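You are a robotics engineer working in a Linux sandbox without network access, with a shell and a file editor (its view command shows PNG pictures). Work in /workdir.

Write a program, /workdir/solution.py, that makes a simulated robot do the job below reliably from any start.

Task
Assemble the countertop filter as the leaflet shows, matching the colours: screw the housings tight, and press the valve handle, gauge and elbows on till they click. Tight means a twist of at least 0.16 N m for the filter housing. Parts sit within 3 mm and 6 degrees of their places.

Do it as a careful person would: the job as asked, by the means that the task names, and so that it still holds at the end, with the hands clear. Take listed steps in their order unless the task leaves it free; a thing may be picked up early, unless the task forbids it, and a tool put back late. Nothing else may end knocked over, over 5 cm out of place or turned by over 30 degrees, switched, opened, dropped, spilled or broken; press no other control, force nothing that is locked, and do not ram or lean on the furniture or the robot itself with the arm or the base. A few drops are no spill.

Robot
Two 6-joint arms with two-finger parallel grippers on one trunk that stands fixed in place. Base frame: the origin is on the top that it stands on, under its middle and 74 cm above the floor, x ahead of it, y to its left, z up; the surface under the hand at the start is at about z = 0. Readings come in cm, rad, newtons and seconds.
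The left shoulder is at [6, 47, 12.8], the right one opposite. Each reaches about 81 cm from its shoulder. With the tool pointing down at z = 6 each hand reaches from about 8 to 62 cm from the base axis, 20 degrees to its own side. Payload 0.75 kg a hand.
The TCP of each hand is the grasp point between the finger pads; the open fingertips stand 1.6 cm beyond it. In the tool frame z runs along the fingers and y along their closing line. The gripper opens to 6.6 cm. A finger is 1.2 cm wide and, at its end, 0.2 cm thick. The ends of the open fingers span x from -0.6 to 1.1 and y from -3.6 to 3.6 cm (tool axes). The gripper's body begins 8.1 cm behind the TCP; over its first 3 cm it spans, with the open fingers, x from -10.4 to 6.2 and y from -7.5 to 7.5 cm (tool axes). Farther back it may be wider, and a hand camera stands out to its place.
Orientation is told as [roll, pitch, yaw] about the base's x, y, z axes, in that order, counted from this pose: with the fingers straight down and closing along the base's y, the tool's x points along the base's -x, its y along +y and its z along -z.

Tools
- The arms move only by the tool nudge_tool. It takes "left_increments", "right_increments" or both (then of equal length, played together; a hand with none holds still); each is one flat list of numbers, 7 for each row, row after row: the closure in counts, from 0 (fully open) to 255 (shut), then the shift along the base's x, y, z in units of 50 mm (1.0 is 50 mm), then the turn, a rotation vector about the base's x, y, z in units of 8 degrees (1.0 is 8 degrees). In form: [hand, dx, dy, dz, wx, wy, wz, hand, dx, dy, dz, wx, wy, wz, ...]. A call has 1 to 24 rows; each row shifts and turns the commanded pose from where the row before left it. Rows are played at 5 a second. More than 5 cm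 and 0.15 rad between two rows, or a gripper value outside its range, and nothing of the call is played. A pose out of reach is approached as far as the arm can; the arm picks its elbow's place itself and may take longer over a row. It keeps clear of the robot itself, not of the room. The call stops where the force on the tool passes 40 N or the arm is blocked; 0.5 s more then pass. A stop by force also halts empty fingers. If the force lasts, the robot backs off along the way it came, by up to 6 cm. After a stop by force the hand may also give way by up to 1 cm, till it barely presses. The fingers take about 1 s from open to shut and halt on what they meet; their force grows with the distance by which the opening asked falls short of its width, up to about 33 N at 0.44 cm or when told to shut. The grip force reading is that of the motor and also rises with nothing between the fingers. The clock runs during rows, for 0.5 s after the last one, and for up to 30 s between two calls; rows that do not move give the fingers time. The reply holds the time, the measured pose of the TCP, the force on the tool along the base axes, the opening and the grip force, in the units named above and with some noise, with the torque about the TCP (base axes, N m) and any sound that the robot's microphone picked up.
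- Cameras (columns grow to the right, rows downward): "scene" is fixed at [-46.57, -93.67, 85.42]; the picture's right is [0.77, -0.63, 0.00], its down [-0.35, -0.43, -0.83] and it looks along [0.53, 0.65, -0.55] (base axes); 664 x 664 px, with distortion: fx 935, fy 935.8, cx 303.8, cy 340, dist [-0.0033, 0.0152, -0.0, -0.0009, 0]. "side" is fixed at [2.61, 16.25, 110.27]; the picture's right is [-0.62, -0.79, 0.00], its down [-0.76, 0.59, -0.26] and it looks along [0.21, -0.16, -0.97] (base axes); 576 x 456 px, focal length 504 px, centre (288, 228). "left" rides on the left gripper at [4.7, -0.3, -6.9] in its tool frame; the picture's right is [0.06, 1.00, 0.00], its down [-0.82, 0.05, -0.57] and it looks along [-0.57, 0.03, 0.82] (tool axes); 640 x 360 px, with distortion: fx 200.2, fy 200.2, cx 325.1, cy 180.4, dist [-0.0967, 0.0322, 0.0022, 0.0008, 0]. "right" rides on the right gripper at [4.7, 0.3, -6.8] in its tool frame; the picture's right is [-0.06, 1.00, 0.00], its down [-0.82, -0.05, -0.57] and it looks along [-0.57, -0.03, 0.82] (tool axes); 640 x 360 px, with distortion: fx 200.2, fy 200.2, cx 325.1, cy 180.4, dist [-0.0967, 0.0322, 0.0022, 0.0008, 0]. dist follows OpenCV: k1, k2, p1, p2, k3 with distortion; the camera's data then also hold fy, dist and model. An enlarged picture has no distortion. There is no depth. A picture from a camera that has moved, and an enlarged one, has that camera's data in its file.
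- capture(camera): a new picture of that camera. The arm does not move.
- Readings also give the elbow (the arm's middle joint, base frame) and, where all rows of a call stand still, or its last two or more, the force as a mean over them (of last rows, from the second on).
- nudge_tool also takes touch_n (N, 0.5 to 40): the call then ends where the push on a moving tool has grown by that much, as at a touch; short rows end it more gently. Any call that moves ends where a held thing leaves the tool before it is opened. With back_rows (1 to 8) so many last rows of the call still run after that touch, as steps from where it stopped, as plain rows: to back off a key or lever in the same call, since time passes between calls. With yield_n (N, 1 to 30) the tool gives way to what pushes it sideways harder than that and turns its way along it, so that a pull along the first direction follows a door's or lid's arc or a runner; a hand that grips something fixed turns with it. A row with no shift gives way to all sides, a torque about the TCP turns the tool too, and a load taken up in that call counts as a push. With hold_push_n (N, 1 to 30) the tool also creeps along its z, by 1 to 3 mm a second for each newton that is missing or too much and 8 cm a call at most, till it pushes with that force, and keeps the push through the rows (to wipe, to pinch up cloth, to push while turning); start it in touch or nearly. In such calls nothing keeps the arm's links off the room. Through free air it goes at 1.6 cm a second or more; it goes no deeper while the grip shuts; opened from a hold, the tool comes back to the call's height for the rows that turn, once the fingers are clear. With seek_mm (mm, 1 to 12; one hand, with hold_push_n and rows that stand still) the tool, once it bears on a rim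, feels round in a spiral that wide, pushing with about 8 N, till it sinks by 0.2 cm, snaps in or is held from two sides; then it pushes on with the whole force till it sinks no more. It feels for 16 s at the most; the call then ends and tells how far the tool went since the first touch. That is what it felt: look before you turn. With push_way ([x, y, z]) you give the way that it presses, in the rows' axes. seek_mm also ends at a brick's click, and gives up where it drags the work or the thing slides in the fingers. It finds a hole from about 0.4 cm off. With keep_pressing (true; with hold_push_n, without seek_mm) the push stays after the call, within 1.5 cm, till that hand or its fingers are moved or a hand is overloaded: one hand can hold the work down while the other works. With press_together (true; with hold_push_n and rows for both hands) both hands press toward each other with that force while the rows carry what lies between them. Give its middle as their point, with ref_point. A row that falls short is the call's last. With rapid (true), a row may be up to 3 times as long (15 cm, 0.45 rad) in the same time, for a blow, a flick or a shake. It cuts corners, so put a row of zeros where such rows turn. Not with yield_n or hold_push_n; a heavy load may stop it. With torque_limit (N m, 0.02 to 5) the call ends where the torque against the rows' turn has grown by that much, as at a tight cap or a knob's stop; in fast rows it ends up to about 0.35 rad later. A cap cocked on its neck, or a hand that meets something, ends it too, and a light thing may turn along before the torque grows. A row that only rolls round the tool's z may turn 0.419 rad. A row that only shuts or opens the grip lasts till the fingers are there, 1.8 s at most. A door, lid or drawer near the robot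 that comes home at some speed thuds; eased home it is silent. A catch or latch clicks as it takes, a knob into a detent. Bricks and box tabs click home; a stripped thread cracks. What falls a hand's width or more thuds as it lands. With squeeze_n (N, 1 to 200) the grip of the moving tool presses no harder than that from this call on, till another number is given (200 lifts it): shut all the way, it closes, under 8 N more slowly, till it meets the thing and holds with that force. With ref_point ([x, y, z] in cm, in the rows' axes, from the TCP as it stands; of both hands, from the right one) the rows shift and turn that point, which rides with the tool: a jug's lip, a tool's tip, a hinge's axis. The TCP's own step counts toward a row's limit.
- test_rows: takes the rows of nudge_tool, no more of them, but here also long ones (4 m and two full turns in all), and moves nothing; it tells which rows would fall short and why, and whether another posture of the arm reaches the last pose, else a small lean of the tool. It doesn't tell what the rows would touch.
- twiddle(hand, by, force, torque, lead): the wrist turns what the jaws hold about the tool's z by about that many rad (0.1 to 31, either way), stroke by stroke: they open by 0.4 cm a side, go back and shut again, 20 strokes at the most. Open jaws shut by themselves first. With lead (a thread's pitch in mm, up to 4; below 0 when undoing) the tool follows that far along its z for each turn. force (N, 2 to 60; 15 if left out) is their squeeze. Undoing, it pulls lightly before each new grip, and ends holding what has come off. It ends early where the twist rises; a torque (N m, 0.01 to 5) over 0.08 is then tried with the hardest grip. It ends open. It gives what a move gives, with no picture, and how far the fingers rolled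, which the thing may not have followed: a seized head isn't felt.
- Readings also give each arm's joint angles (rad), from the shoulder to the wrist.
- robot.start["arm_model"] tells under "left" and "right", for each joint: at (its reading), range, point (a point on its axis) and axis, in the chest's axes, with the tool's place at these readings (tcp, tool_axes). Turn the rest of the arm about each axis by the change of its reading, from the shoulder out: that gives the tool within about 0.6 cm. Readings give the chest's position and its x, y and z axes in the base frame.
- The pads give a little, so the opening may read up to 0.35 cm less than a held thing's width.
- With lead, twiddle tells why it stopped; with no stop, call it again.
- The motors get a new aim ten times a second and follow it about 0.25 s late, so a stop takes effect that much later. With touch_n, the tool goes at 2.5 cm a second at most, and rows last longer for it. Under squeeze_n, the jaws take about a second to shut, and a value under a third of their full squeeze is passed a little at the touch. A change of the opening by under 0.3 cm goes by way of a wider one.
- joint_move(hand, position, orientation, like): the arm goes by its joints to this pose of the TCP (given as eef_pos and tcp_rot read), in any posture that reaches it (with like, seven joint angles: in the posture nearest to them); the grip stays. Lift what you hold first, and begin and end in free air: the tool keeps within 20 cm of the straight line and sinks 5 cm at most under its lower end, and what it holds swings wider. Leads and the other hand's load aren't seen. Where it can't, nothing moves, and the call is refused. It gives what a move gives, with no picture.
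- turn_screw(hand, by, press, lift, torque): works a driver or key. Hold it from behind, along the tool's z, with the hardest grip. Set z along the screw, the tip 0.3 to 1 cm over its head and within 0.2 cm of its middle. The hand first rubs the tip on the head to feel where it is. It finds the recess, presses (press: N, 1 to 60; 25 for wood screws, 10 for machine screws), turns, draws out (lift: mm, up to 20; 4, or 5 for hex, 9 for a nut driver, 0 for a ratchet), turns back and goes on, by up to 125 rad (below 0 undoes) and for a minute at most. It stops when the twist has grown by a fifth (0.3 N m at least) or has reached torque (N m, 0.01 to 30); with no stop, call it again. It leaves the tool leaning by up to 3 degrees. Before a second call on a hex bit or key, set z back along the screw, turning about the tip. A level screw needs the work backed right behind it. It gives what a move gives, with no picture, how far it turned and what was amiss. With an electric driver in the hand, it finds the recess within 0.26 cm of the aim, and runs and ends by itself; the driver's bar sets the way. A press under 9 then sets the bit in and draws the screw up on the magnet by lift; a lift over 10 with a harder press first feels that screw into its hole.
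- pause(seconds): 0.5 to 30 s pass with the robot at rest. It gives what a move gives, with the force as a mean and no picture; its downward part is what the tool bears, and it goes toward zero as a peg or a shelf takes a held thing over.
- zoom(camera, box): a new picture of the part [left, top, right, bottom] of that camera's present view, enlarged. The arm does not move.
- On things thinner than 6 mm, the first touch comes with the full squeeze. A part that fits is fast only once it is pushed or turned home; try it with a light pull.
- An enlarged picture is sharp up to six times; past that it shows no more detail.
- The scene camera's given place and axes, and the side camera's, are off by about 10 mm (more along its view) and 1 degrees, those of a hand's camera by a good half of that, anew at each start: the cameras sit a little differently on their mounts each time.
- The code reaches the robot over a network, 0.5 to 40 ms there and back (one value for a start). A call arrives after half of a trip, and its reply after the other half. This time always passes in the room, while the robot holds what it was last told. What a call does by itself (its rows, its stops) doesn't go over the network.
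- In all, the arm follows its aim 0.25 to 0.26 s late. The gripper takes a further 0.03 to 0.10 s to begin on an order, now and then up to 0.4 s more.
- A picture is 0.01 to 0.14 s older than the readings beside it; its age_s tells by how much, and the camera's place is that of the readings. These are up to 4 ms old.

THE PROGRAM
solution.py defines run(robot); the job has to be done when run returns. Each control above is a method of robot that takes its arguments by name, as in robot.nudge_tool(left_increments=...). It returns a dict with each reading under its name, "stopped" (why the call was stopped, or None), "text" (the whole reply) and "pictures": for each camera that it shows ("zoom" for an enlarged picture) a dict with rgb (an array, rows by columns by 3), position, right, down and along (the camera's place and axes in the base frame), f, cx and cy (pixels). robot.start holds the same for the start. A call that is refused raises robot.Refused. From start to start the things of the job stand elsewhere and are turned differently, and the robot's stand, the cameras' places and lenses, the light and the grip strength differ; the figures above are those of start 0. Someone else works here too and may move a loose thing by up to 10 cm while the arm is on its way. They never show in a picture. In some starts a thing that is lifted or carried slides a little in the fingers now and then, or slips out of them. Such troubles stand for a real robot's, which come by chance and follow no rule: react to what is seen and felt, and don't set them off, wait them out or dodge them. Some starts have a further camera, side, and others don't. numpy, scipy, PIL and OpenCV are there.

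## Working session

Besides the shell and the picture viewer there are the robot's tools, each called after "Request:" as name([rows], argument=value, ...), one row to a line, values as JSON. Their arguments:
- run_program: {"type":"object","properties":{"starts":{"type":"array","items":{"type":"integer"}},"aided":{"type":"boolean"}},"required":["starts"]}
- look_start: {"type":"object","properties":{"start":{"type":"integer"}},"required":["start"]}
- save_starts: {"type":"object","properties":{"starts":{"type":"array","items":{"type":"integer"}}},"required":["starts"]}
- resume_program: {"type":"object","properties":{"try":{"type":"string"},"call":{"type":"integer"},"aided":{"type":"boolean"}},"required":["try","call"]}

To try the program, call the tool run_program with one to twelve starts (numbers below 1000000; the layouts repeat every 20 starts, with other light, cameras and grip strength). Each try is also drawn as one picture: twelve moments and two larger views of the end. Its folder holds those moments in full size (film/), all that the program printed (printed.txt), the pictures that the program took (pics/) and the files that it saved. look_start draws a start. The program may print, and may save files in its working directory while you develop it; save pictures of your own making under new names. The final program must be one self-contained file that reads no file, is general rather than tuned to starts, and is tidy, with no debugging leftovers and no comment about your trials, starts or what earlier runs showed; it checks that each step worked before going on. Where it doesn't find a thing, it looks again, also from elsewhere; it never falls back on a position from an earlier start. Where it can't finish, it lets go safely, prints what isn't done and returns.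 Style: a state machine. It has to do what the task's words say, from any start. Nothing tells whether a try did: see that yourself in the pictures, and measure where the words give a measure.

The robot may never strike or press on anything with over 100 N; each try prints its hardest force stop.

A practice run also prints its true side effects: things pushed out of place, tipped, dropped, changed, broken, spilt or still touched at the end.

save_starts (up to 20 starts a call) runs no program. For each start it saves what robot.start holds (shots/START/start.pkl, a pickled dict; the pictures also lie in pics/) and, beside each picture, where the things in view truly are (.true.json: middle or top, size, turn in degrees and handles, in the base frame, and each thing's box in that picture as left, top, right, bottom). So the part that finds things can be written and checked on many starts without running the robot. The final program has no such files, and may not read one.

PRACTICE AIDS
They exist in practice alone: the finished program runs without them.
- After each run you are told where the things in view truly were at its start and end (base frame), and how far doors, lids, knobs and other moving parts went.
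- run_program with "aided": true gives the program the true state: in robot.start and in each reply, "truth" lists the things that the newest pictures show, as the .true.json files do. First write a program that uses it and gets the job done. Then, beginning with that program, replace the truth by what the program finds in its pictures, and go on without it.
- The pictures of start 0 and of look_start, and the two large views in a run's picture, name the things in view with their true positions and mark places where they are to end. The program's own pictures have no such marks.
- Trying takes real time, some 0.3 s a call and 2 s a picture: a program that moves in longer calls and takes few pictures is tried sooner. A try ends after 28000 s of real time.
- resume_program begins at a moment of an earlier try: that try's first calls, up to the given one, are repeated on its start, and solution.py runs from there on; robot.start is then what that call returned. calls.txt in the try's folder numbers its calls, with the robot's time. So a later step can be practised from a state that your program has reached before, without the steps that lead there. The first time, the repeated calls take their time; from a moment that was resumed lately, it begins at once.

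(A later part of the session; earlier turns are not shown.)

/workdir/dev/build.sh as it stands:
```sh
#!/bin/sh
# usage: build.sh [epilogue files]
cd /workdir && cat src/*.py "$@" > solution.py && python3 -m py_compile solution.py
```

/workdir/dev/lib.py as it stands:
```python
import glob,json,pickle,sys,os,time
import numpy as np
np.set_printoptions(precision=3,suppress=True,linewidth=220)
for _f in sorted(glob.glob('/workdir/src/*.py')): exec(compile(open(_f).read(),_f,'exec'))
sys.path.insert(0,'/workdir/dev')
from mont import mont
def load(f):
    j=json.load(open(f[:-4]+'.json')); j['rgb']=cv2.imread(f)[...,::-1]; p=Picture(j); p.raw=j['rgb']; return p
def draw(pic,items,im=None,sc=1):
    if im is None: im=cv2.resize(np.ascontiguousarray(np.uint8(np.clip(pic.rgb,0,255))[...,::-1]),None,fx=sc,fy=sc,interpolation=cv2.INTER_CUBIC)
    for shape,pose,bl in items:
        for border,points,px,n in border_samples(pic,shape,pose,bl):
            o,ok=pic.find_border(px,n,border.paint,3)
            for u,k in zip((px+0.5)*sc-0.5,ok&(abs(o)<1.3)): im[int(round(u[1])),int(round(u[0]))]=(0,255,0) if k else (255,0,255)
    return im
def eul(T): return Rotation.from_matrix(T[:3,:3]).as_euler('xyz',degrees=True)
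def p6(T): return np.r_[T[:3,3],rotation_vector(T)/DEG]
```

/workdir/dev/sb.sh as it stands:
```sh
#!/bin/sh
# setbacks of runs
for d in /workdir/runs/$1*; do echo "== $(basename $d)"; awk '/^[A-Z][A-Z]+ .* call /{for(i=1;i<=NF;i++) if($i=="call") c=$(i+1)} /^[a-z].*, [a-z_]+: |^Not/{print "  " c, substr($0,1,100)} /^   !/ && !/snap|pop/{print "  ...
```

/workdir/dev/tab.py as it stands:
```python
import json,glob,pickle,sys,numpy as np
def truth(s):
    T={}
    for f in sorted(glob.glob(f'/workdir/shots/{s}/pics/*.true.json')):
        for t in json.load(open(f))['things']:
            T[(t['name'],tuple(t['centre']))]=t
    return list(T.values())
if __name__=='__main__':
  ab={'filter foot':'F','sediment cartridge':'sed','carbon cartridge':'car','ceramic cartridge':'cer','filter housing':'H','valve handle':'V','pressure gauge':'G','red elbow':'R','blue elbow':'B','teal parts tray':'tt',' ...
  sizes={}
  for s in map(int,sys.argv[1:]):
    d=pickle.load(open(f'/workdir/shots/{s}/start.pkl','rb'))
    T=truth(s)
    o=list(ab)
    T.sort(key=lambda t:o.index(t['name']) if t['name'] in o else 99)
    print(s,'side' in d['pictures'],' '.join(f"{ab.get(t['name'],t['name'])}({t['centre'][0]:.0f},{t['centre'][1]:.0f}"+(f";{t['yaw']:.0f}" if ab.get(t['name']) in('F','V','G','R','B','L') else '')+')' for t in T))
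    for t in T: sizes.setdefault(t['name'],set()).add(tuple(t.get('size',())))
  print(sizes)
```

```bash
cd /workdir; ls runs | grep 036; dev/sb.sh 036 | cut -c1-90 | head -230
```

```text
036_start22
036_start27
036_start40
036_start41
036_start43
036_start44
036_start45
036_start49
036_start51
036_start53
036_start56
036_start72
== 036_start22
  37 sediment cartridge, aim: dropped
  ! 125 None thud 
  123 ceramic cartridge, aim: dropped
  496 red elbow, aim: dropped
  502 red elbow, check: part doesn't show on its seat
  508 red elbow, plan: no hand can bring part to its seat
  531 red elbow, plan: no hand can bring part to its seat
  537 red elbow, plan: no hand can bring part to its seat
  542 red elbow, plan: no hand can bring part to its seat
  565 red elbow, plan: no hand can bring part to its seat
  571 red elbow, plan: no hand can bring part to its seat
  576 red elbow, plan: no hand can bring part to its seat
  603 red elbow, plan: no hand can bring part to its seat
  605 Not done: red elbow, blue elbow
== 036_start27
  37 sediment cartridge, aim: dropped
  115 carbon cartridge, aim: dropped
  151 carbon cartridge, approach: part isn't where it was
  189 carbon cartridge, plan: no hand can bring part to its seat
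  233 carbon cartridge, plan: no hand can bring part to its seat
  267 carbon cartridge, grasp: part isn't where it was
  283 carbon cartridge, plan: no hand can bring part to its seat
  326 carbon cartridge, plan: no hand can bring part to its seat
  355 carbon cartridge, approach: part isn't where it was
  380 carbon cartridge, approach: part isn't where it was
  427 carbon cartridge, approach: part isn't where it was
  432 Not done: carbon cartridge, ceramic cartridge, H-sediment, housing of car
== 036_start40
  79 ceramic cartridge, aim: dropped
  246 H-ceramic, aim: dropped
  252 H-ceramic, check: part doesn't show on its seat
  264 H-ceramic, grasp: part isn't where it was
  302 H-ceramic, grasp: part isn't where it was
  318 H-ceramic, grasp: part isn't where it was
  334 H-ceramic, grasp: part isn't where it was
  372 H-ceramic, grasp: part isn't where it was
  389 H-ceramic, grasp: part isn't where it was
  405 H-ceramic, grasp: part isn't where it was
  444 H-ceramic, grasp: part isn't where it was
  450 Not done: H-ceramic, valve handle, gauge, red elbow, blue elbow
== 036_start41
  ! 95 None thud 
  93 sediment cartridge, aim: dropped
  211 H-sediment, lift: part isn't between fingers
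  ! 371 None thud 
  369 H-ceramic, aim: dropped
  540 red elbow, aim: dropped
  546 red elbow, check: part doesn't show on its seat
  575 red elbow, lift: part isn't between fingers
== 036_start43
  95 ceramic cartridge, aim: dropped
  111 H-carbon, aim: dropped
  117 H-carbon, check: part doesn't show on its seat
  219 H-sediment, aim: part doesn't show in hand
  228 H-sediment, aim: part doesn't show in hand
  246 H-sediment, approach: part isn't where it was
  285 H-sediment, aim: dropped
  291 H-sediment, check: part doesn't show on its seat
  396 H-ceramic, approach: part isn't where it was
  412 H-ceramic, grasp: part isn't where it was
  429 H-ceramic, grasp: part isn't where it was
  467 H-ceramic, grasp: part isn't where it was
  483 H-ceramic, grasp: part isn't where it was
  506 H-ceramic, grasp: part isn't where it was
  544 H-ceramic, grasp: part isn't where it was
  558 H-ceramic, grasp: part isn't where it was
  575 H-ceramic, grasp: part isn't where it was
  612 H-ceramic, grasp: part isn't where it was
  618 Not done: H-ceramic, valve handle, gauge, red elbow, blue elbow
== 036_start44
  112 ceramic cartridge, set_down: dropped
  ! 154 None thud 
  152 ceramic cartridge, aim: dropped
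  158 ceramic cartridge, check: part doesn't show on its seat
  ! 510 None thud 
  508 gauge, aim: dropped
== 036_start45
  ! 94 None thud 
  92 carbon cartridge, aim: dropped
  98 carbon cartridge, check: part doesn't show on its seat
  ! 234 None thud 
  232 H-carbon, aim: dropped
  240 H-carbon, approach: part isn't where it was
  325 H-ceramic, approach: part isn't where it was
  334 H-ceramic, grasp: part isn't where it was
  343 H-ceramic, grasp: fingers don't get round part
  570 red elbow, aim: dropped
== 036_start49
  40 sediment cartridge, aim: dropped
  ! 219 None thud 
  217 H-carbon, aim: dropped
  365 valve handle, grasp: fingers didn't close on part
  ! 386 None thud 
  382 valve handle, set_down: dropped
  404 valve handle, plan: no hand can bring part to its seat
  428 valve handle, approach: part isn't where it was
  435 valve handle, plan: no hand can bring part to its seat
  440 valve handle, plan: no hand can bring part to its seat
  464 valve handle, approach: part isn't where it was
  471 valve handle, plan: no hand can bring part to its seat
  476 valve handle, plan: no hand can bring part to its seat
  502 valve handle, approach: part isn't where it was
  506 Not done: valve handle, gauge, red elbow, blue elbow
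== 036_start51
  93 ceramic cartridge, aim: dropped
  99 ceramic cartridge, check: part doesn't show on its seat
  ! 136 None thud 
  134 H-sediment, aim: dropped
  473 blue elbow, set_down: dropped
  485 blue elbow, approach: part isn't where it was
== 036_start53
  104 ceramic cartridge, aim: dropped
  349 valve handle, grasp: fingers don't get round part
  372 valve handle, set_down: dropped
  379 valve handle, search: part doesn't show anywhere
  453 valve handle, search: there is no clear way
  500 valve handle, search: part doesn't show anywhere
  553 valve handle, search: part doesn't show anywhere
  643 valve handle, plan: no hand can bring part to its seat
  666 valve handle, plan: no hand can bring part to its seat
  668 valve handle, search: part doesn't show anywhere
  748 valve handle, search: part doesn't show anywhere
  807 Not done: valve handle, gauge, red elbow, blue elbow
== 036_start56
  41 ceramic cartridge, lift: part isn't between fingers
  57 ceramic cartridge, aim: dropped
  391 valve handle, grasp: fingers don't get round part
  413 valve handle, set_down: dropped
  521 blue elbow, approach: part isn't where it was
  541 blue elbow, set_down: dropped
  551 blue elbow, plan: no hand can bring part to its seat
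  553 blue elbow, survey: foot doesn't show
  602 blue elbow, plan: no hand can bring part to its seat
  607 blue elbow, plan: no hand can bring part to its seat
  609 blue elbow, survey: foot doesn't show to both hands
  632 blue elbow, survey: foot doesn't show to both hands
  656 blue elbow, survey: foot doesn't show to both hands
  680 blue elbow, survey: foot doesn't show to both hands
  704 Not done: red elbow, blue elbow
== 036_start72
  37 sediment cartridge, aim: dropped
  65 sediment cartridge, plan: no hand can bring part to its seat
  76 sediment cartridge, approach: part isn't where it was
  122 sediment cartridge, approach: part isn't where it was
  147 sediment cartridge, approach: part isn't where it was
  167 sediment cartridge, grasp: part isn't where it was
  213 sediment cartridge, approach: part isn't where it was
  239 sediment cartridge, approach: part isn't where it was
  257 sediment cartridge, grasp: part isn't where it was
  303 sediment cartridge, approach: part isn't where it was
  307 Not done: sediment cartridge, carbon cartridge, ceramic cartridge, H-sediment
```

```bash
cd /workdir; dev/build.sh && wc -l solution.py && tail -5 solution.py; cp -r src dev/src_036
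```

```text
2062 solution.py
        return State.END


def run(robot):
    Assembly(robot).run()
```

Request:
run_program(starts=[100,101,102,103,104,105,106,107,108,109])

```text
start 100: the program ran to its end; ended at 758 s after 431 calls; force stops 0; side effects: none; picture: runs/037_start100/film.png
truly, at the start (base frame, cm): filter foot middle [29.8, -2.7, 2.7], turned 177.0 degrees; sediment cartridge middle [28.6, 18.0, 4.5], turned 111.0 degrees; carbon cartridge middle [41.2, 18.5, 4.5], turned -157.0 degrees; ceramic cartridge middle [45.6, 25.9, 4.5], turned 139.0 degrees; filter housing middle [36.7, -17.0, 4.7], turned -104.0 degrees; filter housing middle [27.9, -47.1, 5.1], turned 162.0 degrees; filter housing middle [20.4, -22.2, 4.7], turned 6.0 degrees; valve handle middle [19.1, -14.0, 0.8], turned 7.0 degrees; pressure gauge middle [21.7, 21.1, 1.4], turned 147.0 degrees; red elbow middle [45.5, 39.8, 1.6], turned -81.0 degrees; blue elbow middle [16.4, 9.8, 1.6], turned 104.0 degrees; teal parts tray middle [36.3, 23.0, 0.7], turned -90.0 degrees; filter leaflet middle [61.3, -7.7, 13.3], turned -90.0 degrees; beige parts tray middle [32.8, -41.7, 0.6], turned -93.0 degrees
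truly, at the end (base frame, cm): filter foot middle [29.8, -2.7, 2.7], turned 177.0 degrees; sediment cartridge middle [38.5, -6.1, 7.1], turned 42.0 degrees; carbon cartridge middle [29.6, -5.5, 7.1], turned 162.0 degrees; ceramic cartridge middle [20.9, -5.1, 7.1], turned 70.0 degrees; filter housing middle [20.9, -5.0, 7.7], turned -129.0 degrees; filter housing middle [38.5, -6.0, 7.7], turned -108.0 degrees; filter housing middle [29.7, -5.5, 7.7], turned 23.0 degrees; valve handle middle [34.5, 1.2, 4.3], turned 177.0 degrees; pressure gauge middle [25.7, 1.7, 4.9], turned 177.0 degrees; red elbow middle [42.3, 1.3, 5.1], turned 178.0 degrees; blue elbow middle [17.9, 2.7, 5.1], turned 176.0 degrees; beige parts tray middle [32.8, -41.7, 0.6], turned -93.0 degrees; teal parts tray middle [36.3, 23.0, 0.7], turned -90.0 degrees; blue checked towel middle [42.7, -69.3, 1.6], its own corners [[29.3, -68.2, 0.1], [33.7, -75.6, 0.5], [56.6, -68.1, 0.3], [46.5, -55.6, 0.1]], 30% lying open; green napkin middle [14.8, -68.6, 1.8], its own corners [[11.7, -67.0, 0.1], [10.7, -79.1, 1.0], [24.3, -68.1, 5.1], [21.8, -60.9, 0.1]], 30% lying open
The filter is assembled.

start 101: the program ran to its end; ended at 1654 s after 755 calls; force stops 1, the hardest at 42 N; side effects: none; picture: runs/037_start101/film.png
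truly, at the start (base frame, cm): filter foot middle [32.2, -9.3, 2.7], turned -92.0 degrees; sediment cartridge middle [16.2, 32.8, 4.1], turned 67.0 degrees; carbon cartridge middle [27.1, 39.6, 4.1], turned -82.0 degrees; ceramic cartridge middle [36.5, 9.6, 4.5], turned 82.0 degrees; filter housing middle [17.1, -25.0, 4.7], turned 66.0 degrees; filter housing middle [30.0, -44.9, 5.1], turned -40.0 degrees; filter housing middle [39.2, -43.7, 5.1], turned -92.0 degrees; valve handle middle [16.9, -17.8, 0.8], turned 149.0 degrees; pressure gauge middle [35.7, 26.1, 1.8], turned -19.0 degrees; red elbow middle [13.5, 25.3, 1.6], turned -23.0 degrees; blue elbow middle [39.4, 37.0, 1.6], turned 144.0 degrees; teal parts tray middle [30.5, 19.0, 0.7], turned -90.0 degrees; filter leaflet middle [57.1, -14.4, 13.3], turned -90.0 degrees; beige parts tray middle [29.8, -44.3, 0.6], turned -85.0 degrees
truly, at the end (base frame, cm): filter foot middle [32.2, -9.3, 2.7], turned -92.0 degrees; sediment cartridge middle [35.4, -0.7, 7.1], turned -120.0 degrees; carbon cartridge middle [35.0, -9.5, 7.1], turned -134.0 degrees; ceramic cartridge middle [34.7, -18.2, 7.1], turned -95.0 degrees; filter housing middle [34.6, -18.3, 7.7], turned 96.0 degrees; filter housing middle [35.4, -0.7, 7.7], turned -124.0 degrees; filter housing middle [35.0, -9.5, 7.7], turned 26.0 degrees; valve handle middle [28.2, -4.8, 4.3], turned 87.0 degrees; pressure gauge middle [27.8, -13.6, 4.9], turned -93.0 degrees; red elbow middle [28.0, 3.1, 5.1], turned -94.0 degrees; blue elbow middle [27.0, -21.3, 5.1], turned -93.0 degrees; beige parts tray middle [29.8, -44.3, 0.6], turned -85.0 degrees; teal parts tray middle [30.6, 17.7, 0.7], turned -85.0 degrees; blue checked towel middle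 [37.7, -74.3, 1.6], its own corners [[24.2, -73.2, 0.1], [28.7, -80.6, 0.5], [51.6, -73.1, 0.3], [41.4, -60.6, 0.1]], 30% lying open; filter leaflet middle [57.1, -14.4, 13.3], turned -90.0 degrees
housing of the ceramic cartridge, aim: the part has turned in the fingers
gauge, set_down: stopped in row 12 (left hand): the held thing left the tool; the commanded pose is now the measured one
gauge, grasp: the part isn't where it was
gauge, grasp: the part isn't where it was
gauge, grasp: the part isn't where it was
gauge, grasp: the part isn't where it was
gauge, grasp: the part isn't where it was
gauge, grasp: the part isn't where it was
gauge, grasp: the part isn't where it was
gauge, grasp: stopped in row 16 (left hand): the force on the tool passed its limit at 42 N (the readings are from after the stop); the commanded pose is now the measured one
The filter is assembled.

start 102: the program ran to its end; ended at 1560 s after 750 calls; force stops 0; side effects: none; picture: runs/037_start102/film.png
truly, at the start (base frame, cm): filter foot middle [31.5, -1.2, 2.7], turned -180.0 degrees; sediment cartridge middle [44.3, 42.4, 4.1], turned -27.0 degrees; carbon cartridge middle [30.4, 24.6, 4.5], turned 105.0 degrees; ceramic cartridge middle [40.2, 17.2, 4.5], turned 21.0 degrees; filter housing middle [35.7, -39.6, 5.1], turned 34.0 degrees; filter housing middle [19.4, -14.6, 4.7], turned 154.0 degrees; filter housing middle [34.9, -21.5, 4.7], turned 104.0 degrees; valve handle middle [41.9, -42.4, 1.2], turned 64.0 degrees; pressure gauge middle [34.5, -13.0, 1.4], turned -69.0 degrees; red elbow middle [21.7, 41.2, 1.6], turned -125.0 degrees; blue elbow middle [18.5, 27.6, 1.6], turned 7.0 degrees; teal parts tray middle [35.5, 24.0, 0.7],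 turned -90.0 degrees; filter leaflet middle [62.7, -6.1, 13.3], turned -88.0 degrees; beige parts tray middle [32.8, -39.9, 0.6], turned -97.0 degrees
truly, at the end (base frame, cm): filter foot middle [31.5, -1.3, 2.7], turned -180.0 degrees; sediment cartridge middle [40.4, -4.0, 7.1], turned -91.0 degrees; carbon cartridge middle [31.5, -4.1, 7.1], turned 64.0 degrees; ceramic cartridge middle [22.7, -4.1, 7.1], turned 67.0 degrees; filter housing middle [40.3, -4.0, 7.7], turned -82.0 degrees; filter housing middle [22.7, -4.1, 7.7], turned -172.0 degrees; filter housing middle [31.5, -4.1, 7.7], turned -176.0 degrees; valve handle middle [35.9, 2.9, 4.3], turned 0.0 degrees; pressure gauge middle [27.1, 2.9, 4.9], turned -180.0 degrees; red elbow middle [43.6, 3.5, 5.1], turned -172.0 degrees; blue elbow middle [19.3, 3.4, 5.1], turned -180.0 degrees; beige parts tray middle [32.8, -39.9, 0.6], turned -97.0 degrees; teal parts tray middle [35.5, 24.0, 0.7], turned -90.0 degrees; blue checked towel middle [42.7, -69.3, 1.6], its own corners [[29.3, -68.2, 0.1], [33.7, -75.6, 0.5], [56.6, -68.1, 0.3], [46.5, -55.6, 0.1]], 30% lying open; green napkin middle [14.8, -68.6, 1.8], its own corners [[11.7, -67.0, 0.1], [10.7, -79.1, 1.0], [24.3, -68.1, 5.1], [21.8, -60.9, 0.1]], 30% lying open
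housing of the ceramic cartridge, aim: stopped in row 1 (right hand): the held thing left the tool; the commanded pose is now the measured one
gauge, set_down: stopped in row 13 (right hand): the held thing left the tool; the commanded pose is now the measured one
gauge, grasp: the part isn't where it was
gauge, grasp: the part isn't where it was
gauge, survey: the foot doesn't show to both hands
gauge, grasp: the place is out of reach
gauge, grasp: the place is out of reach
gauge, grasp: the place is out of reach
gauge, grasp: the place is out of reach
The filter is assembled.

start 103: the program ran to its end; ended at 902 s after 506 calls; force stops 0; side effects: none; picture: runs/037_start103/film.png
truly, at the start (base frame, cm): filter foot middle [37.4, -5.4, 2.7], turned -79.0 degrees; sediment cartridge middle [30.2, 28.2, 4.5], turned -157.0 degrees; carbon cartridge middle [17.2, 10.5, 4.1], turned 0.0 degrees; ceramic cartridge middle [19.0, 29.0, 4.1], turned 119.0 degrees; filter housing middle [19.0, -19.1, 4.7], turned -73.0 degrees; filter housing middle [31.8, -44.9, 5.1], turned 176.0 degrees; filter housing middle [34.5, -37.4, 5.1], turned -97.0 degrees; valve handle middle [14.1, -33.9, 0.8], turned 35.0 degrees; pressure gauge middle [23.3, 39.6, 1.4], turned 36.0 degrees; red elbow middle [23.9, 19.3, 2.0], turned 168.0 degrees; blue elbow middle [48.1, 20.7, 2.0], turned 86.0 degrees; teal parts tray middle [35.5, 24.0, 0.7], turned -90.0 degrees; beige parts tray middle [35.5, -37.0, 0.6], turned -90.0 degrees; filter leaflet middle [61.5, -17.6, 13.3], turned -89.0 degrees
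truly, at the end (base frame, cm): filter foot middle [37.4, -5.4, 2.7], turned -79.0 degrees; sediment cartridge middle [38.4, 3.7, 7.1], turned -121.0 degrees; carbon cartridge middle [40.1, -4.9, 7.1], turned -64.0 degrees; ceramic cartridge middle [41.8, -13.5, 7.1], turned 40.0 degrees; filter housing middle [38.4, 3.7, 7.7], turned 123.0 degrees; filter housing middle [41.8, -13.5, 7.7], turned -69.0 degrees; filter housing middle [40.1, -4.9, 7.7], turned -85.0 degrees; valve handle middle [32.4, -1.9, 4.3], turned 102.0 degrees; pressure gauge middle [34.1, -10.6, 4.9], turned -80.0 degrees; red elbow middle [30.3, 5.6, 5.1], turned -79.0 degrees; blue elbow middle [35.1, -18.3, 5.1], turned -79.0 degrees; beige parts tray middle [35.6, -37.0, 0.6], turned -90.0 degrees; teal parts tray middle [35.5, 24.0, 0.7], turned -90.0 degrees; blue checked towel middle [42.7, -69.3, 1.6], its own corners [[29.3, -68.2, 0.1], [33.7, -75.6, 0.5], [56.6, -68.1, 0.3], [46.5, -55.6, 0.1]], 30% lying open; filter leaflet middle [61.5, -17.6, 13.3], turned -89.0 degrees; green napkin middle [14.8, -68.6, 1.8], its own corners [[11.7, -67.0, 0.1], [10.7, -79.1, 1.0], [24.3, -68.1, 5.1], [21.8, -60.9, 0.1]], 30% lying open
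housing of the sediment cartridge, aim: stopped in row 12 (right hand): the held thing left the tool; the commanded pose is now the measured one
The filter is assembled.

start 104: the program ran to its end; ended at 1010 s after 597 calls; force stops 0; side effects: none; picture: runs/037_start104/film.png
truly, at the start (base frame, cm): filter foot middle [34.8, -12.0, 2.7], turned -86.0 degrees; sediment cartridge middle [14.3, 16.5, 4.1], turned -91.0 degrees; carbon cartridge middle [34.6, 17.0, 4.5], turned -135.0 degrees; ceramic cartridge middle [32.6, 28.1, 4.5], turned -164.0 degrees; filter housing middle [9.4, -29.5, 4.7], turned -19.0 degrees; filter housing middle [37.0, -47.3, 5.1], turned 160.0 degrees; filter housing middle [29.6, -33.7, 5.1], turned 119.0 degrees; valve handle middle [29.6, -42.6, 1.2], turned -140.0 degrees; pressure gauge middle [48.0, 36.3, 1.4], turned -132.0 degrees; red elbow middle [23.3, 12.6, 2.0], turned 23.0 degrees; blue elbow middle [16.1, 29.9, 1.6], turned 75.0 degrees; teal parts tray middle [30.5, 19.0, 0.7], turned -90.0 degrees; filter leaflet middle [57.5, -14.3, 13.3], turned -89.0 degrees; beige parts tray middle [30.5, -42.0, 0.6], turned -90.0 degrees
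truly, at the end (base frame, cm): filter foot middle [34.8, -12.0, 2.7], turned -86.0 degrees; sediment cartridge middle [37.0, -3.1, 7.1], turned -133.0 degrees; carbon cartridge middle [37.6, -11.8, 7.1], turned 95.0 degrees; ceramic cartridge middle [38.1, -20.7, 7.1], turned 139.0 degrees; filter housing middle [38.1, -20.6, 7.7], turned 14.0 degrees; filter housing middle [37.6, -11.9, 7.7], turned -54.0 degrees; filter housing middle [37.0, -3.1, 7.7], turned 128.0 degrees; valve handle middle [30.3, -7.9, 4.3], turned -87.0 degrees; pressure gauge middle [30.9, -16.7, 4.9], turned -87.0 degrees; red elbow middle [29.2, -0.2, 5.1], turned -87.0 degrees; blue elbow middle [30.9, -24.5, 5.1], turned -86.0 degrees; beige parts tray middle [30.5, -42.0, 0.6], turned -90.0 degrees; teal parts tray middle [30.5, 19.0, 0.7], turned -90.0 degrees; blue checked towel middle [37.7, -74.3, 1.6], its own corners [[24.2, -73.2, 0.1], [28.7, -80.6, 0.5], [51.6, -73.1, 0.3], [41.4, -60.6, 0.1]], 30% lying open; filter leaflet middle [57.5, -14.3, 13.3], turned -89.0 degrees
carbon cartridge, aim: stopped in row 1 (right hand): the held thing left the tool; the commanded pose is now the measured one
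gauge, approach: the part isn't where it was
red elbow, aim: the part doesn't line up with its seat
red elbow, aim: the part doesn't line up with its seat
The filter is assembled.

start 105: the program ran to its end; ended at 853 s after 474 calls; force stops 0; side effects: none; picture: runs/037_start105/film.png
truly, at the start (base frame, cm): filter foot middle [27.9, -2.3, 2.7], turned -167.0 degrees; sediment cartridge middle [19.0, 12.0, 4.1], turned -28.0 degrees; carbon cartridge middle [44.1, 32.1, 4.5], turned -23.0 degrees; ceramic cartridge middle [37.7, 30.4, 4.5], turned -77.0 degrees; filter housing middle [14.1, -35.2, 4.7], turned -21.0 degrees; filter housing middle [28.1, -22.3, 4.7], turned 90.0 degrees; filter housing middle [45.5, -18.8, 4.7], turned -29.0 degrees; valve handle middle [20.4, -49.8, 0.8], turned 166.0 degrees; pressure gauge middle [48.9, 43.2, 1.4], turned 99.0 degrees; red elbow middle [14.8, 26.4, 1.6], turned 91.0 degrees; blue elbow middle [19.0, 35.1, 1.6], turned -71.0 degrees; teal parts tray middle [35.5, 24.0, 0.7], turned -90.0 degrees; beige parts tray middle [35.5, -37.0, 0.6], turned -90.0 degrees; blue checked towel middle [42.7, -69.3, 1.6], its own corners [[29.2, -68.2, 0.1], [33.7, -75.6, 0.5], [56.6, -68.1, 0.3], [46.4, -55.6, 0.1]], 30% lying open; green napkin middle [14.7, -68.6, 1.8], its own corners [[11.7, -67.0, 0.1], [10.7, -79.1, 1.0], [24.3, -68.1, 5.1], [21.7, -60.9, 0.1]], 30% lying open; filter leaflet middle [62.1, -6.8, 13.3], turned -89.0 degrees
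truly, at the end (base frame, cm): filter foot middle [27.9, -2.3, 2.7], turned -167.0 degrees; sediment cartridge middle [37.2, -3.0, 7.1], turned 6.0 degrees; carbon cartridge middle [28.6, -5.0, 7.1], turned -78.0 degrees; ceramic cartridge middle [20.0, -7.1, 7.1], turned -162.0 degrees; filter housing middle [20.0, -7.1, 7.7], turned 65.0 degrees; filter housing middle [28.6, -5.1, 7.7], turned 173.0 degrees; filter housing middle [37.1, -3.1, 7.7], turned -173.0 degrees; valve handle middle [31.3, 2.8, 4.3], turned -168.0 degrees; pressure gauge middle [22.7, 0.8, 4.9], turned -167.0 degrees; red elbow middle [38.7, 5.0, 5.1], turned -167.0 degrees; blue elbow middle [15.0, -0.5, 5.1], turned -166.0 degrees; beige parts tray middle [35.5, -37.0, 0.6], turned -90.0 degrees; teal parts tray middle [35.5, 24.0, 0.7], turned -90.0 degrees; blue checked towel middle [42.7, -69.3, 1.6], its own corners [[29.2, -68.2, 0.1], [33.7, -75.6, 0.5], [56.6, -68.1, 0.3], [46.4, -55.6, 0.1]], 30% lying open; green napkin middle [14.7, -68.6, 1.8], its own corners [[11.7, -67.0, 0.1], [10.7, -79.1, 1.0], [24.3, -68.1, 5.1], [21.7, -60.9, 0.1]], 30% lying open
blue elbow, approach: the part isn't where it was
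blue elbow, insert: the foot isn't where it was
The filter is assembled.

start 106: the program ran to its end; ended at 931 s after 492 calls; force stops 0; side effects: none; picture: runs/037_start106/film.png
truly, at the start (base frame, cm): filter foot middle [31.2, -10.3, 2.7], turned -92.0 degrees; sediment cartridge middle [48.7, 38.9, 4.1], turned 94.0 degrees; carbon cartridge middle [16.3, 16.1, 4.1], turned -61.0 degrees; ceramic cartridge middle [23.5, 33.0, 4.1], turned 109.0 degrees; filter housing middle [43.6, -8.7, 4.7], turned 14.0 degrees; filter housing middle [45.3, -46.6, 5.1], turned -24.0 degrees; filter housing middle [37.2, -34.0, 5.1], turned -133.0 degrees; valve handle middle [28.4, -56.7, 0.8], turned 161.0 degrees; pressure gauge middle [35.8, 15.9, 1.8], turned -131.0 degrees; red elbow middle [20.0, 0.6, 1.6], turned 7.0 degrees; blue elbow middle [47.9, 13.8, 2.0], turned 161.0 degrees; teal parts tray middle [35.5, 19.0, 0.7], turned -90.0 degrees; filter leaflet middle [62.2, -10.2, 13.3], turned -90.0 degrees; beige parts tray middle [35.5, -42.0, 0.6], turned -90.0 degrees
truly, at the end (base frame, cm): filter foot middle [31.2, -10.3, 2.7], turned -92.0 degrees; sediment cartridge middle [34.4, -1.6, 7.1], turned 80.0 degrees; carbon cartridge middle [34.0, -10.5, 7.1], turned 34.0 degrees; ceramic cartridge middle [33.6, -19.3, 7.1], turned -1.0 degrees; filter housing middle [34.0, -10.4, 7.7], turned 83.0 degrees; filter housing middle [34.3, -1.7, 7.7], turned -167.0 degrees; filter housing middle [33.7, -19.2, 7.7], turned -53.0 degrees; valve handle middle [27.2, -5.8, 4.3], turned -91.0 degrees; pressure gauge middle [26.8, -14.6, 4.9], turned -92.0 degrees; red elbow middle [26.9, 2.0, 5.1], turned -92.0 degrees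; blue elbow middle [26.0, -22.4, 5.1], turned -93.0 degrees; beige parts tray middle [35.5, -42.0, 0.6], turned -90.0 degrees; teal parts tray middle [35.5, 19.0, 0.7], turned -90.0 degrees; blue checked towel middle [42.7, -74.3, 1.6], its own corners [[29.3, -73.2, 0.1], [33.7, -80.6, 0.5], [56.6, -73.1, 0.3], [46.5, -60.6, 0.1]], 30% lying open; green napkin middle [14.8, -73.6, 1.8], its own corners [[11.7, -72.0, 0.1], [10.7, -84.1, 1.0], [24.3, -73.1, 5.1], [21.8, -65.9, 0.1]], 30% lying open
The filter is assembled.

start 107: the program ran to its end; ended at 774 s after 443 calls; force stops 0; side effects: none; picture: runs/037_start107/film.png
truly, at the start (base frame, cm): filter foot middle [29.3, 0.7, 2.7], turned 172.0 degrees; sediment cartridge middle [46.8, 27.1, 4.5], turned -49.0 degrees; carbon cartridge middle [41.1, 16.0, 4.5], turned -4.0 degrees; ceramic cartridge middle [17.1, 14.0, 4.1], turned -164.0 degrees; filter housing middle [32.2, -17.2, 4.7], turned 177.0 degrees; filter housing middle [40.1, -18.3, 4.7], turned 0.0 degrees; filter housing middle [31.2, -48.2, 5.1], turned 118.0 degrees; valve handle middle [21.8, -22.2, 0.8], turned 165.0 degrees; pressure gauge middle [20.5, 38.7, 1.4], turned 95.0 degrees; red elbow middle [26.9, 18.8, 2.0], turned 73.0 degrees; blue elbow middle [31.6, 13.4, 2.0], turned -28.0 degrees; teal parts tray middle [35.5, 24.0, 0.7], turned -90.0 degrees; filter leaflet middle [62.0, -9.2, 13.3], turned -88.0 degrees; beige parts tray middle [34.0, -40.5, 0.6], turned -87.0 degrees
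truly, at the end (base frame, cm): filter foot middle [29.3, 0.7, 2.7], turned 172.0 degrees; sediment cartridge middle [37.6, -3.3, 7.1], turned -161.0 degrees; carbon cartridge middle [29.0, -2.1, 7.1], turned -98.0 degrees; ceramic cartridge middle [20.2, -1.0, 7.1], turned 115.0 degrees; filter housing middle [20.2, -0.9, 7.7], turned 63.0 degrees; filter housing middle [28.9, -2.1, 7.7], turned 17.0 degrees; filter housing middle [37.6, -3.3, 7.7], turned 180.0 degrees; valve handle middle [34.2, 4.2, 4.3], turned 172.0 degrees; pressure gauge middle [25.5, 5.4, 4.9], turned 172.0 degrees; red elbow middle [42.0, 3.7, 5.1], turned 173.0 degrees; blue elbow middle [17.8, 7.0, 5.1], turned 172.0 degrees; beige parts tray middle [34.0, -40.5, 0.6], turned -87.0 degrees; teal parts tray middle [35.5, 24.0, 0.7], turned -90.0 degrees; blue checked towel middle [42.7, -69.3, 1.6], its own corners [[29.3, -68.2, 0.1], [33.7, -75.6, 0.5], [56.6, -68.1, 0.3], [46.5, -55.6, 0.1]], 30% lying open; green napkin middle [14.8, -68.6, 1.8], its own corners [[11.7, -67.0, 0.1], [10.7, -79.1, 1.0], [24.3, -68.1, 5.1], [21.8, -60.9, 0.1]], 30% lying open
The filter is assembled.

start 108: the program ran to its end; ended at 1075 s after 608 calls; force stops 0; side effects: none; picture: runs/037_start108/film.png
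truly, at the start (base frame, cm): filter foot middle [39.8, -6.3, 2.7], turned 80.0 degrees; sediment cartridge middle [18.2, 9.8, 4.1], turned 111.0 degrees; carbon cartridge middle [43.6, 44.4, 4.1], turned -157.0 degrees; ceramic cartridge middle [34.0, 24.5, 4.5], turned -124.0 degrees; filter housing middle [33.6, -32.9, 5.1], turned -50.0 degrees; filter housing middle [33.8, -48.5, 5.1], turned -141.0 degrees; filter housing middle [22.1, -16.0, 4.7], turned -135.0 degrees; valve handle middle [22.4, -42.8, 1.2], turned 115.0 degrees; pressure gauge middle [19.8, 27.7, 1.4], turned -140.0 degrees; red elbow middle [45.0, 32.2, 2.0], turned 22.0 degrees; blue elbow middle [30.3, 19.6, 2.0], turned 88.0 degrees; teal parts tray middle [36.8, 23.7, 0.7], turned -90.0 degrees; filter leaflet middle [62.0, -7.0, 13.3], turned -90.0 degrees; beige parts tray middle [34.5, -40.2, 0.6], turned -80.0 degrees
truly, at the end (base frame, cm): filter foot middle [39.7, -6.3, 2.7], turned 80.0 degrees; sediment cartridge middle [35.5, -14.5, 7.1], turned 41.0 degrees; carbon cartridge middle [37.0, -5.7, 7.1], turned 40.0 degrees; ceramic cartridge middle [38.6, 2.8, 7.1], turned 59.0 degrees; filter housing middle [38.5, 2.9, 7.7], turned 72.0 degrees; filter housing middle [35.4, -14.5, 7.7], turned 178.0 degrees; filter housing middle [37.0, -5.8, 7.7], turned -167.0 degrees; valve handle middle [43.1, -11.4, 4.3], turned -100.0 degrees; pressure gauge middle [44.7, -2.7, 4.9], turned 80.0 degrees; red elbow middle [42.2, -19.1, 5.1], turned 81.0 degrees; blue elbow middle [46.6, 4.9, 5.1], turned 82.0 degrees; beige parts tray middle [34.6, -40.1, 0.6], turned -80.0 degrees; teal parts tray middle [36.8, 23.7, 0.7], turned -90.0 degrees; blue checked towel middle [42.7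, -69.3, 1.6], its own corners [[29.2, -68.2, 0.1], [33.7, -75.6, 0.5], [56.6, -68.1, 0.3], [46.4, -55.6, 0.1]], 30% lying open; green napkin middle [14.7, -68.6, 1.8], its own corners [[11.7, -67.0, 0.1], [10.7, -79.1, 1.0], [24.3, -68.1, 5.1], [21.7, -60.9, 0.1]], 30% lying open
housing of the ceramic cartridge, aim: stopped in row 17 (right hand): the held thing left the tool; the commanded pose is now the measured one
housing of the sediment cartridge, approach: the part isn't where it was
housing of the sediment cartridge, approach: the part isn't where it was
valve handle, grasp: the fingers don't get round the part
The filter is assembled.

start 109: the program ran to its end; ended at 923 s after 521 calls; force stops 0; side effects: none; picture: runs/037_start109/film.png
truly, at the start (base frame, cm): filter foot middle [32.3, -8.2, 2.7], turned -145.0 degrees; sediment cartridge middle [33.0, 30.0, 4.5], turned 32.0 degrees; carbon cartridge middle [54.6, 30.8, 4.1], turned 79.0 degrees; ceramic cartridge middle [16.0, 21.3, 4.1], turned 172.0 degrees; filter housing middle [6.3, -19.8, 4.7], turned 43.0 degrees; filter housing middle [26.8, -41.1, 5.1], turned -40.0 degrees; filter housing middle [27.5, -31.8, 5.1], turned 69.0 degrees; valve handle middle [46.6, -36.6, 1.2], turned 159.0 degrees; pressure gauge middle [32.6, 44.2, 1.4], turned 173.0 degrees; red elbow middle [46.7, 39.2, 1.6], turned 152.0 degrees; blue elbow middle [23.6, 39.5, 0.8], turned -122.0 degrees; teal parts tray middle [35.5, 24.0, 0.7], turned -90.0 degrees; filter leaflet middle [62.0, 2.0, 13.3], turned -87.0 degrees; beige parts tray middle [35.5, -37.0, 0.6], turned -90.0 degrees
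truly, at the end (base frame, cm): filter foot middle [32.3, -8.4, 2.7], turned -145.0 degrees; sediment cartridge middle [41.1, -5.6, 7.1], turned -97.0 degrees; carbon cartridge middle [33.9, -10.6, 7.1], turned 41.0 degrees; ceramic cartridge middle [26.7, -15.7, 7.1], turned -142.0 degrees; filter housing middle [41.1, -5.6, 7.7], turned 145.0 degrees; filter housing middle [33.9, -10.6, 7.7], turned -172.0 degrees; filter housing middle [26.7, -15.7, 7.7], turned 149.0 degrees; valve handle middle [33.5, -2.4, 4.3], turned 37.0 degrees; pressure gauge middle [26.3, -7.5, 4.9], turned -145.0 degrees; red elbow middle [39.5, 2.5, 5.1], turned -144.0 degrees; blue elbow middle [19.6, -11.5, 5.1], turned -145.0 degrees; beige parts tray middle [35.4, -35.0, 0.6], turned -97.0 degrees; teal parts tray middle [35.5, 24.0, 0.7], turned -90.0 degrees; blue checked towel middle [42.7, -69.3, 1.6], its own corners [[29.3, -68.2, 0.1], [33.7, -75.6, 0.5], [56.6, -68.1, 0.3], [46.5, -55.6, 0.1]], 30% lying open; green napkin middle [14.8, -68.6, 1.8], its own corners [[11.7, -67.0, 0.1], [10.7, -79.1, 1.0], [24.3, -68.1, 5.1], [21.8, -60.9, 0.1]], 30% lying open
valve handle, grasp: the fingers didn't close on the part
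blue elbow, approach: the part isn't where it was
The filter is assembled.
```

```bash
cd /workdir; ls runs/037_start102; tail -75 runs/037_start102/calls.txt | cut -c1-110; ls runs/037_start102/pics | tail -60 | grep png | tr '\n' ' '; cat dev/ov.py dev/oz.py
```

```text
calls.txt
film
film.png
pics
printed.txt
solution.py
676 1457.8 s capture
677 1465.9 s nudge_tool
678 1468.8 s nudge_tool
679 1468.9 s capture
680 1472.0 s nudge_tool
681 1472.1 s capture
682 1473.9 s nudge_tool
683 1473.9 s capture
684 1475.5 s nudge_tool
685 1477.0 s nudge_tool
686 1477.1 s capture
687 1480.3 s nudge_tool
688 1480.3 s capture
689 1482.0 s nudge_tool
690 1483.3 s nudge_tool
691 1485.5 s nudge_tool
692 1487.2 s nudge_tool
693 1489.0 s nudge_tool
694 1489.1 s capture
695 1492.3 s nudge_tool
696 1492.3 s capture
697 1494.1 s nudge_tool
698 1494.2 s capture
699 1495.3 s nudge_tool
700 1495.4 s capture
701 1496.6 s nudge_tool
702 1496.6 s capture
703 1497.6 s nudge_tool
704 1497.6 s capture
705 1499.2 s nudge_tool
706 1500.8 s nudge_tool
707 1500.8 s capture
708 1505.5 s nudge_tool
709 1505.5 s capture
710 1508.1 s nudge_tool
711 1508.1 s capture
712 1509.9 s nudge_tool
713 1509.9 s capture
714 1511.7 s nudge_tool
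715 1511.7 s capture
716 1514.1 s nudge_tool
717 1514.1 s capture
718 1516.1 s nudge_tool
719 1516.1 s capture
720 1518.0 s nudge_tool
721 1519.1 s nudge_tool
722 1521.0 s nudge_tool
723 1523.0 s nudge_tool
724 1523.0 s capture
725 1527.7 s nudge_tool
726 1527.7 s capture
727 1530.7 s nudge_tool
728 1530.7 s capture
729 1532.5 s nudge_tool
730 1532.5 s capture
731 1534.1 s nudge_tool
732 1535.7 s nudge_tool
733 1535.7 s capture
734 1541.1 s nudge_tool
735 1542.3 s nudge_tool
736 1542.3 s capture
737 1544.2 s nudge_tool
738 1544.2 s capture
739 1545.7 s nudge_tool
740 1545.7 s capture
741 1547.2 s nudge_tool
742 1547.2 s capture
743 1548.7 s nudge_tool
744 1548.7 s capture
745 1550.2 s nudge_tool
746 1551.3 s nudge_tool
747 1553.3 s nudge_tool
748 1555.2 s nudge_tool
749 1555.2 s capture
750 1560.0 s nudge_tool
733_right.png 736_left.png 738_left.png 740_left.png 743_left.png 745_left.png 751_left.png 753_left.png 755_left.png 757_left.png 759_left.png 761_left.png 764_left.png 766_left.png 768_left.png 771_left.png 773_left.png 775_left.png 777_left.png 782_left.png 784_left.png 786_left.png 788_left.png 791_left.png 794_left.png 796_left.png 798_left.png 800_left.png 802_left.png 807_left.png from off import *
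def recs(run): return pickle.load(open(f'/workdir/runs/{run}/rec.pkl','rb'))
@lru_cache(None)
def index(run,side):
    F=sorted(glob.glob(f"/workdir/runs/{run}/pics/*_{side}.json")); return F,np.array([json.load(open(f))['position'] for f in F])
@lru_cache(None)
def arm_of(run,side):
    rb=Fake(0); rb.start=pickle.load(open(f'/workdir/runs/{run}/start.pkl','rb')); return Arm(rb,side)
def pic_of(run,r):
    F,P=index(run,r['side']); a=arm_of(run,r['side']); p=(a.linkage.pose(r['joints'])@inverse(a.given_mount))[:3,3]
    pic=load(F[norm(P-p).argmin()][:-5]+'.png'); pic.remove_cast(r.get('cast',np.zeros(3))); return pic
def overlay(run,r,sc=1):
    p=pic_of(run,r); c=inverse(r['camera']); k=NAMES[r['kind']]; bl=[(s,r['mount']) for s in finger_shape(r['width']).solids]+[(s,c@T) for kk,T in r['placed'] for s in NAMES[kk].screens]; items=[]
    if r['part'] is not None: items.append((k.shape,c@r['part'],bl)); bl=bl+[(s,c@r['part']) for s in k.screens]
    if r['what'] in('sight','check','foot'): items.append((FOOT,c@r['foot'],bl))
    im=draw(p,items,sc=sc); cv2.putText(im,f"{run} {r['n']} {r['what']}",(2,14),0,0.5,(0,255,255),1); return im
if __name__=='__main__':
    ims=[]; run=None; zoom=False
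    for a in sys.argv[1:]:
        if 'start' in a: run=a; R=recs(run)
        elif a=='z': zoom=True
        else:
            r=min(R,key=lambda r:abs(r['n']-int(a))); im=overlay(run,r,2 if zoom else 1); ims.append(np.ascontiguousarray(im[:480,330:970]) if zoom else im)
    mont(ims,min(len(ims),2 if len(ims)<5 else 3),'/workdir/v/a.png')
from ov import *
def cut(run,r,size=300):
    p=pic_of(run,r); k=NAMES[r['kind']]; uv=p.project(apply(inverse(r['camera'])@r['part'],k.shape.points)); mm=(uv.min(0)+uv.max(0))/2; h=np.ptp(uv,axis=0).max()+16; sc=min(size/h,5)
    im=cv2.getRectSubPix(overlay(run,r,sc),(size,size),tuple(map(float,sc*mm))); cv2.putText(im,f"{run[-2:]} {r['n']}",(2,14),0,0.5,(0,255,255),1); return im
if __name__=='__main__':
    ims=[]
    for a in sys.argv[1:]:
        if 'start' in a: run=a; R=recs(run)
        else: ims.append(cut(run,min(R,key=lambda r:abs(r['n']-int(a)))))
    mont(ims,4,'/workdir/v/a.png')
```

```bash
cd /workdir; python3 - <<'E'
import cv2,numpy as np
ims=[]
for n in (759,761,766,768,771,773,775,777):
    im=cv2.imread(f'runs/037_start102/pics/{n}_left.png')[40:300,170:490].copy(); cv2.putText(im,str(n),(2,14),0,.5,(0,255,255)); ims.append(im)
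cv2.imwrite('v/a.png',np.vstack([np.hstack(ims[:4]),np.hstack(ims[4:])]))
E
cat runs/037_start102/printed.txt | cut -c1-100; cat dev/off.py
```

```text
housing of the ceramic cartridge, aim: stopped in row 1 (right hand): the held thing left the tool; 
gauge, set_down: stopped in row 13 (right hand): the held thing left the tool; the commanded pose is
gauge, grasp: the part isn't where it was
gauge, grasp: the part isn't where it was
gauge, survey: the foot doesn't show to both hands
gauge, grasp: the place is out of reach
gauge, grasp: the place is out of reach
gauge, grasp: the place is out of reach
gauge, grasp: the place is out of reach
The filter is assembled.
from lib import *
from tab import truth
NAMES={'sediment cartridge':CARTRIDGES['sediment'],'carbon cartridge':CARTRIDGES['carbon'],'ceramic cartridge':CARTRIDGES['ceramic'],'filter housing':HOUSING,'valve handle':HANDLE,'pressure gauge':GAUGE,'red elbow':ELBOWS['red'],'blue elbow':ELBOWS['blue']}
class Fake:
    def __init__(s,n): s.start=pickle.load(open(f'/workdir/shots/{n%20}/start.pkl','rb'))
def setup(run,count=6):
    n=int(run.split('start')[1]); rb=Fake(n)
    if os.path.exists(f'/workdir/runs/{run}/start.pkl'): rb.start=pickle.load(open(f'/workdir/runs/{run}/start.pkl','rb'))
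    arms=[Arm(rb,h) for h in('left','right')]; views=[]
    for a in arms:
        V=[]
        for f in sorted(glob.glob(f'/workdir/runs/{run}/pics/*_{a.side}.png'))[:count]:
            p=load(f); V.append(View(a,p,a.linkage.joints(p.pose@a.given_mount),6.6))
        a.mount=find_mount(a,V); views+=V
    return n,arms,views
def show(view,items,things=()):
    c=inverse(view.camera); return draw(view.picture,[(s,c@T,view.blockers(things)) for s,T in items])
def prep(run):
    f=f'/tmp/prep_{run}.pkl'; n,arms,views=setup(run); room=Room(arms,list_jobs())
    if os.path.exists(f): room.foot,room.leaflet,arms[0].errors,arms[1].errors,arms[0].cast,arms[1].cast=pickle.load(open(f,'rb'))
    else:
        F=find_foot(views); S=[(v,track_foot(v,F)) for v in views]; S=[s for s in S if s[1].share>0.55 and s[1].shown>80]
        room.foot=calibrate(arms,S); room.leaflet=find_leaflet(views)
        for a in arms: a.cast=find_cast([s for s in S if s[0].arm is a])
        pickle.dump((room.foot,room.leaflet,arms[0].errors,arms[1].errors,arms[0].cast,arms[1].cast),open(f,'wb'))
    for v in views: v.picture.remove_cast(v.arm.cast)
    return n,room,views,room.fixtures()+[(FOOT.borders[0],room.foot)]+[(s,room.foot) for s in FOOT.solids]
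def crop(v,shape,pose,things,size=200,r=None,pts=None):
    c=inverse(v.camera); uv=v.picture.project(apply(c@pose,shape.points if pts is None else pts)); m=(uv.min(0)+uv.max(0))/2; h=max(np.ptp(uv,axis=0).max()/2+5,12)
    im=draw(v.picture,[(shape,c@pose,v.blockers(things))],sc=3); return cv2.resize(cv2.getRectSubPix(im,(int(6*h),int(6*h)),tuple(map(float,3*m))),(size,size),interpolation=cv2.INTER_AREA)
```

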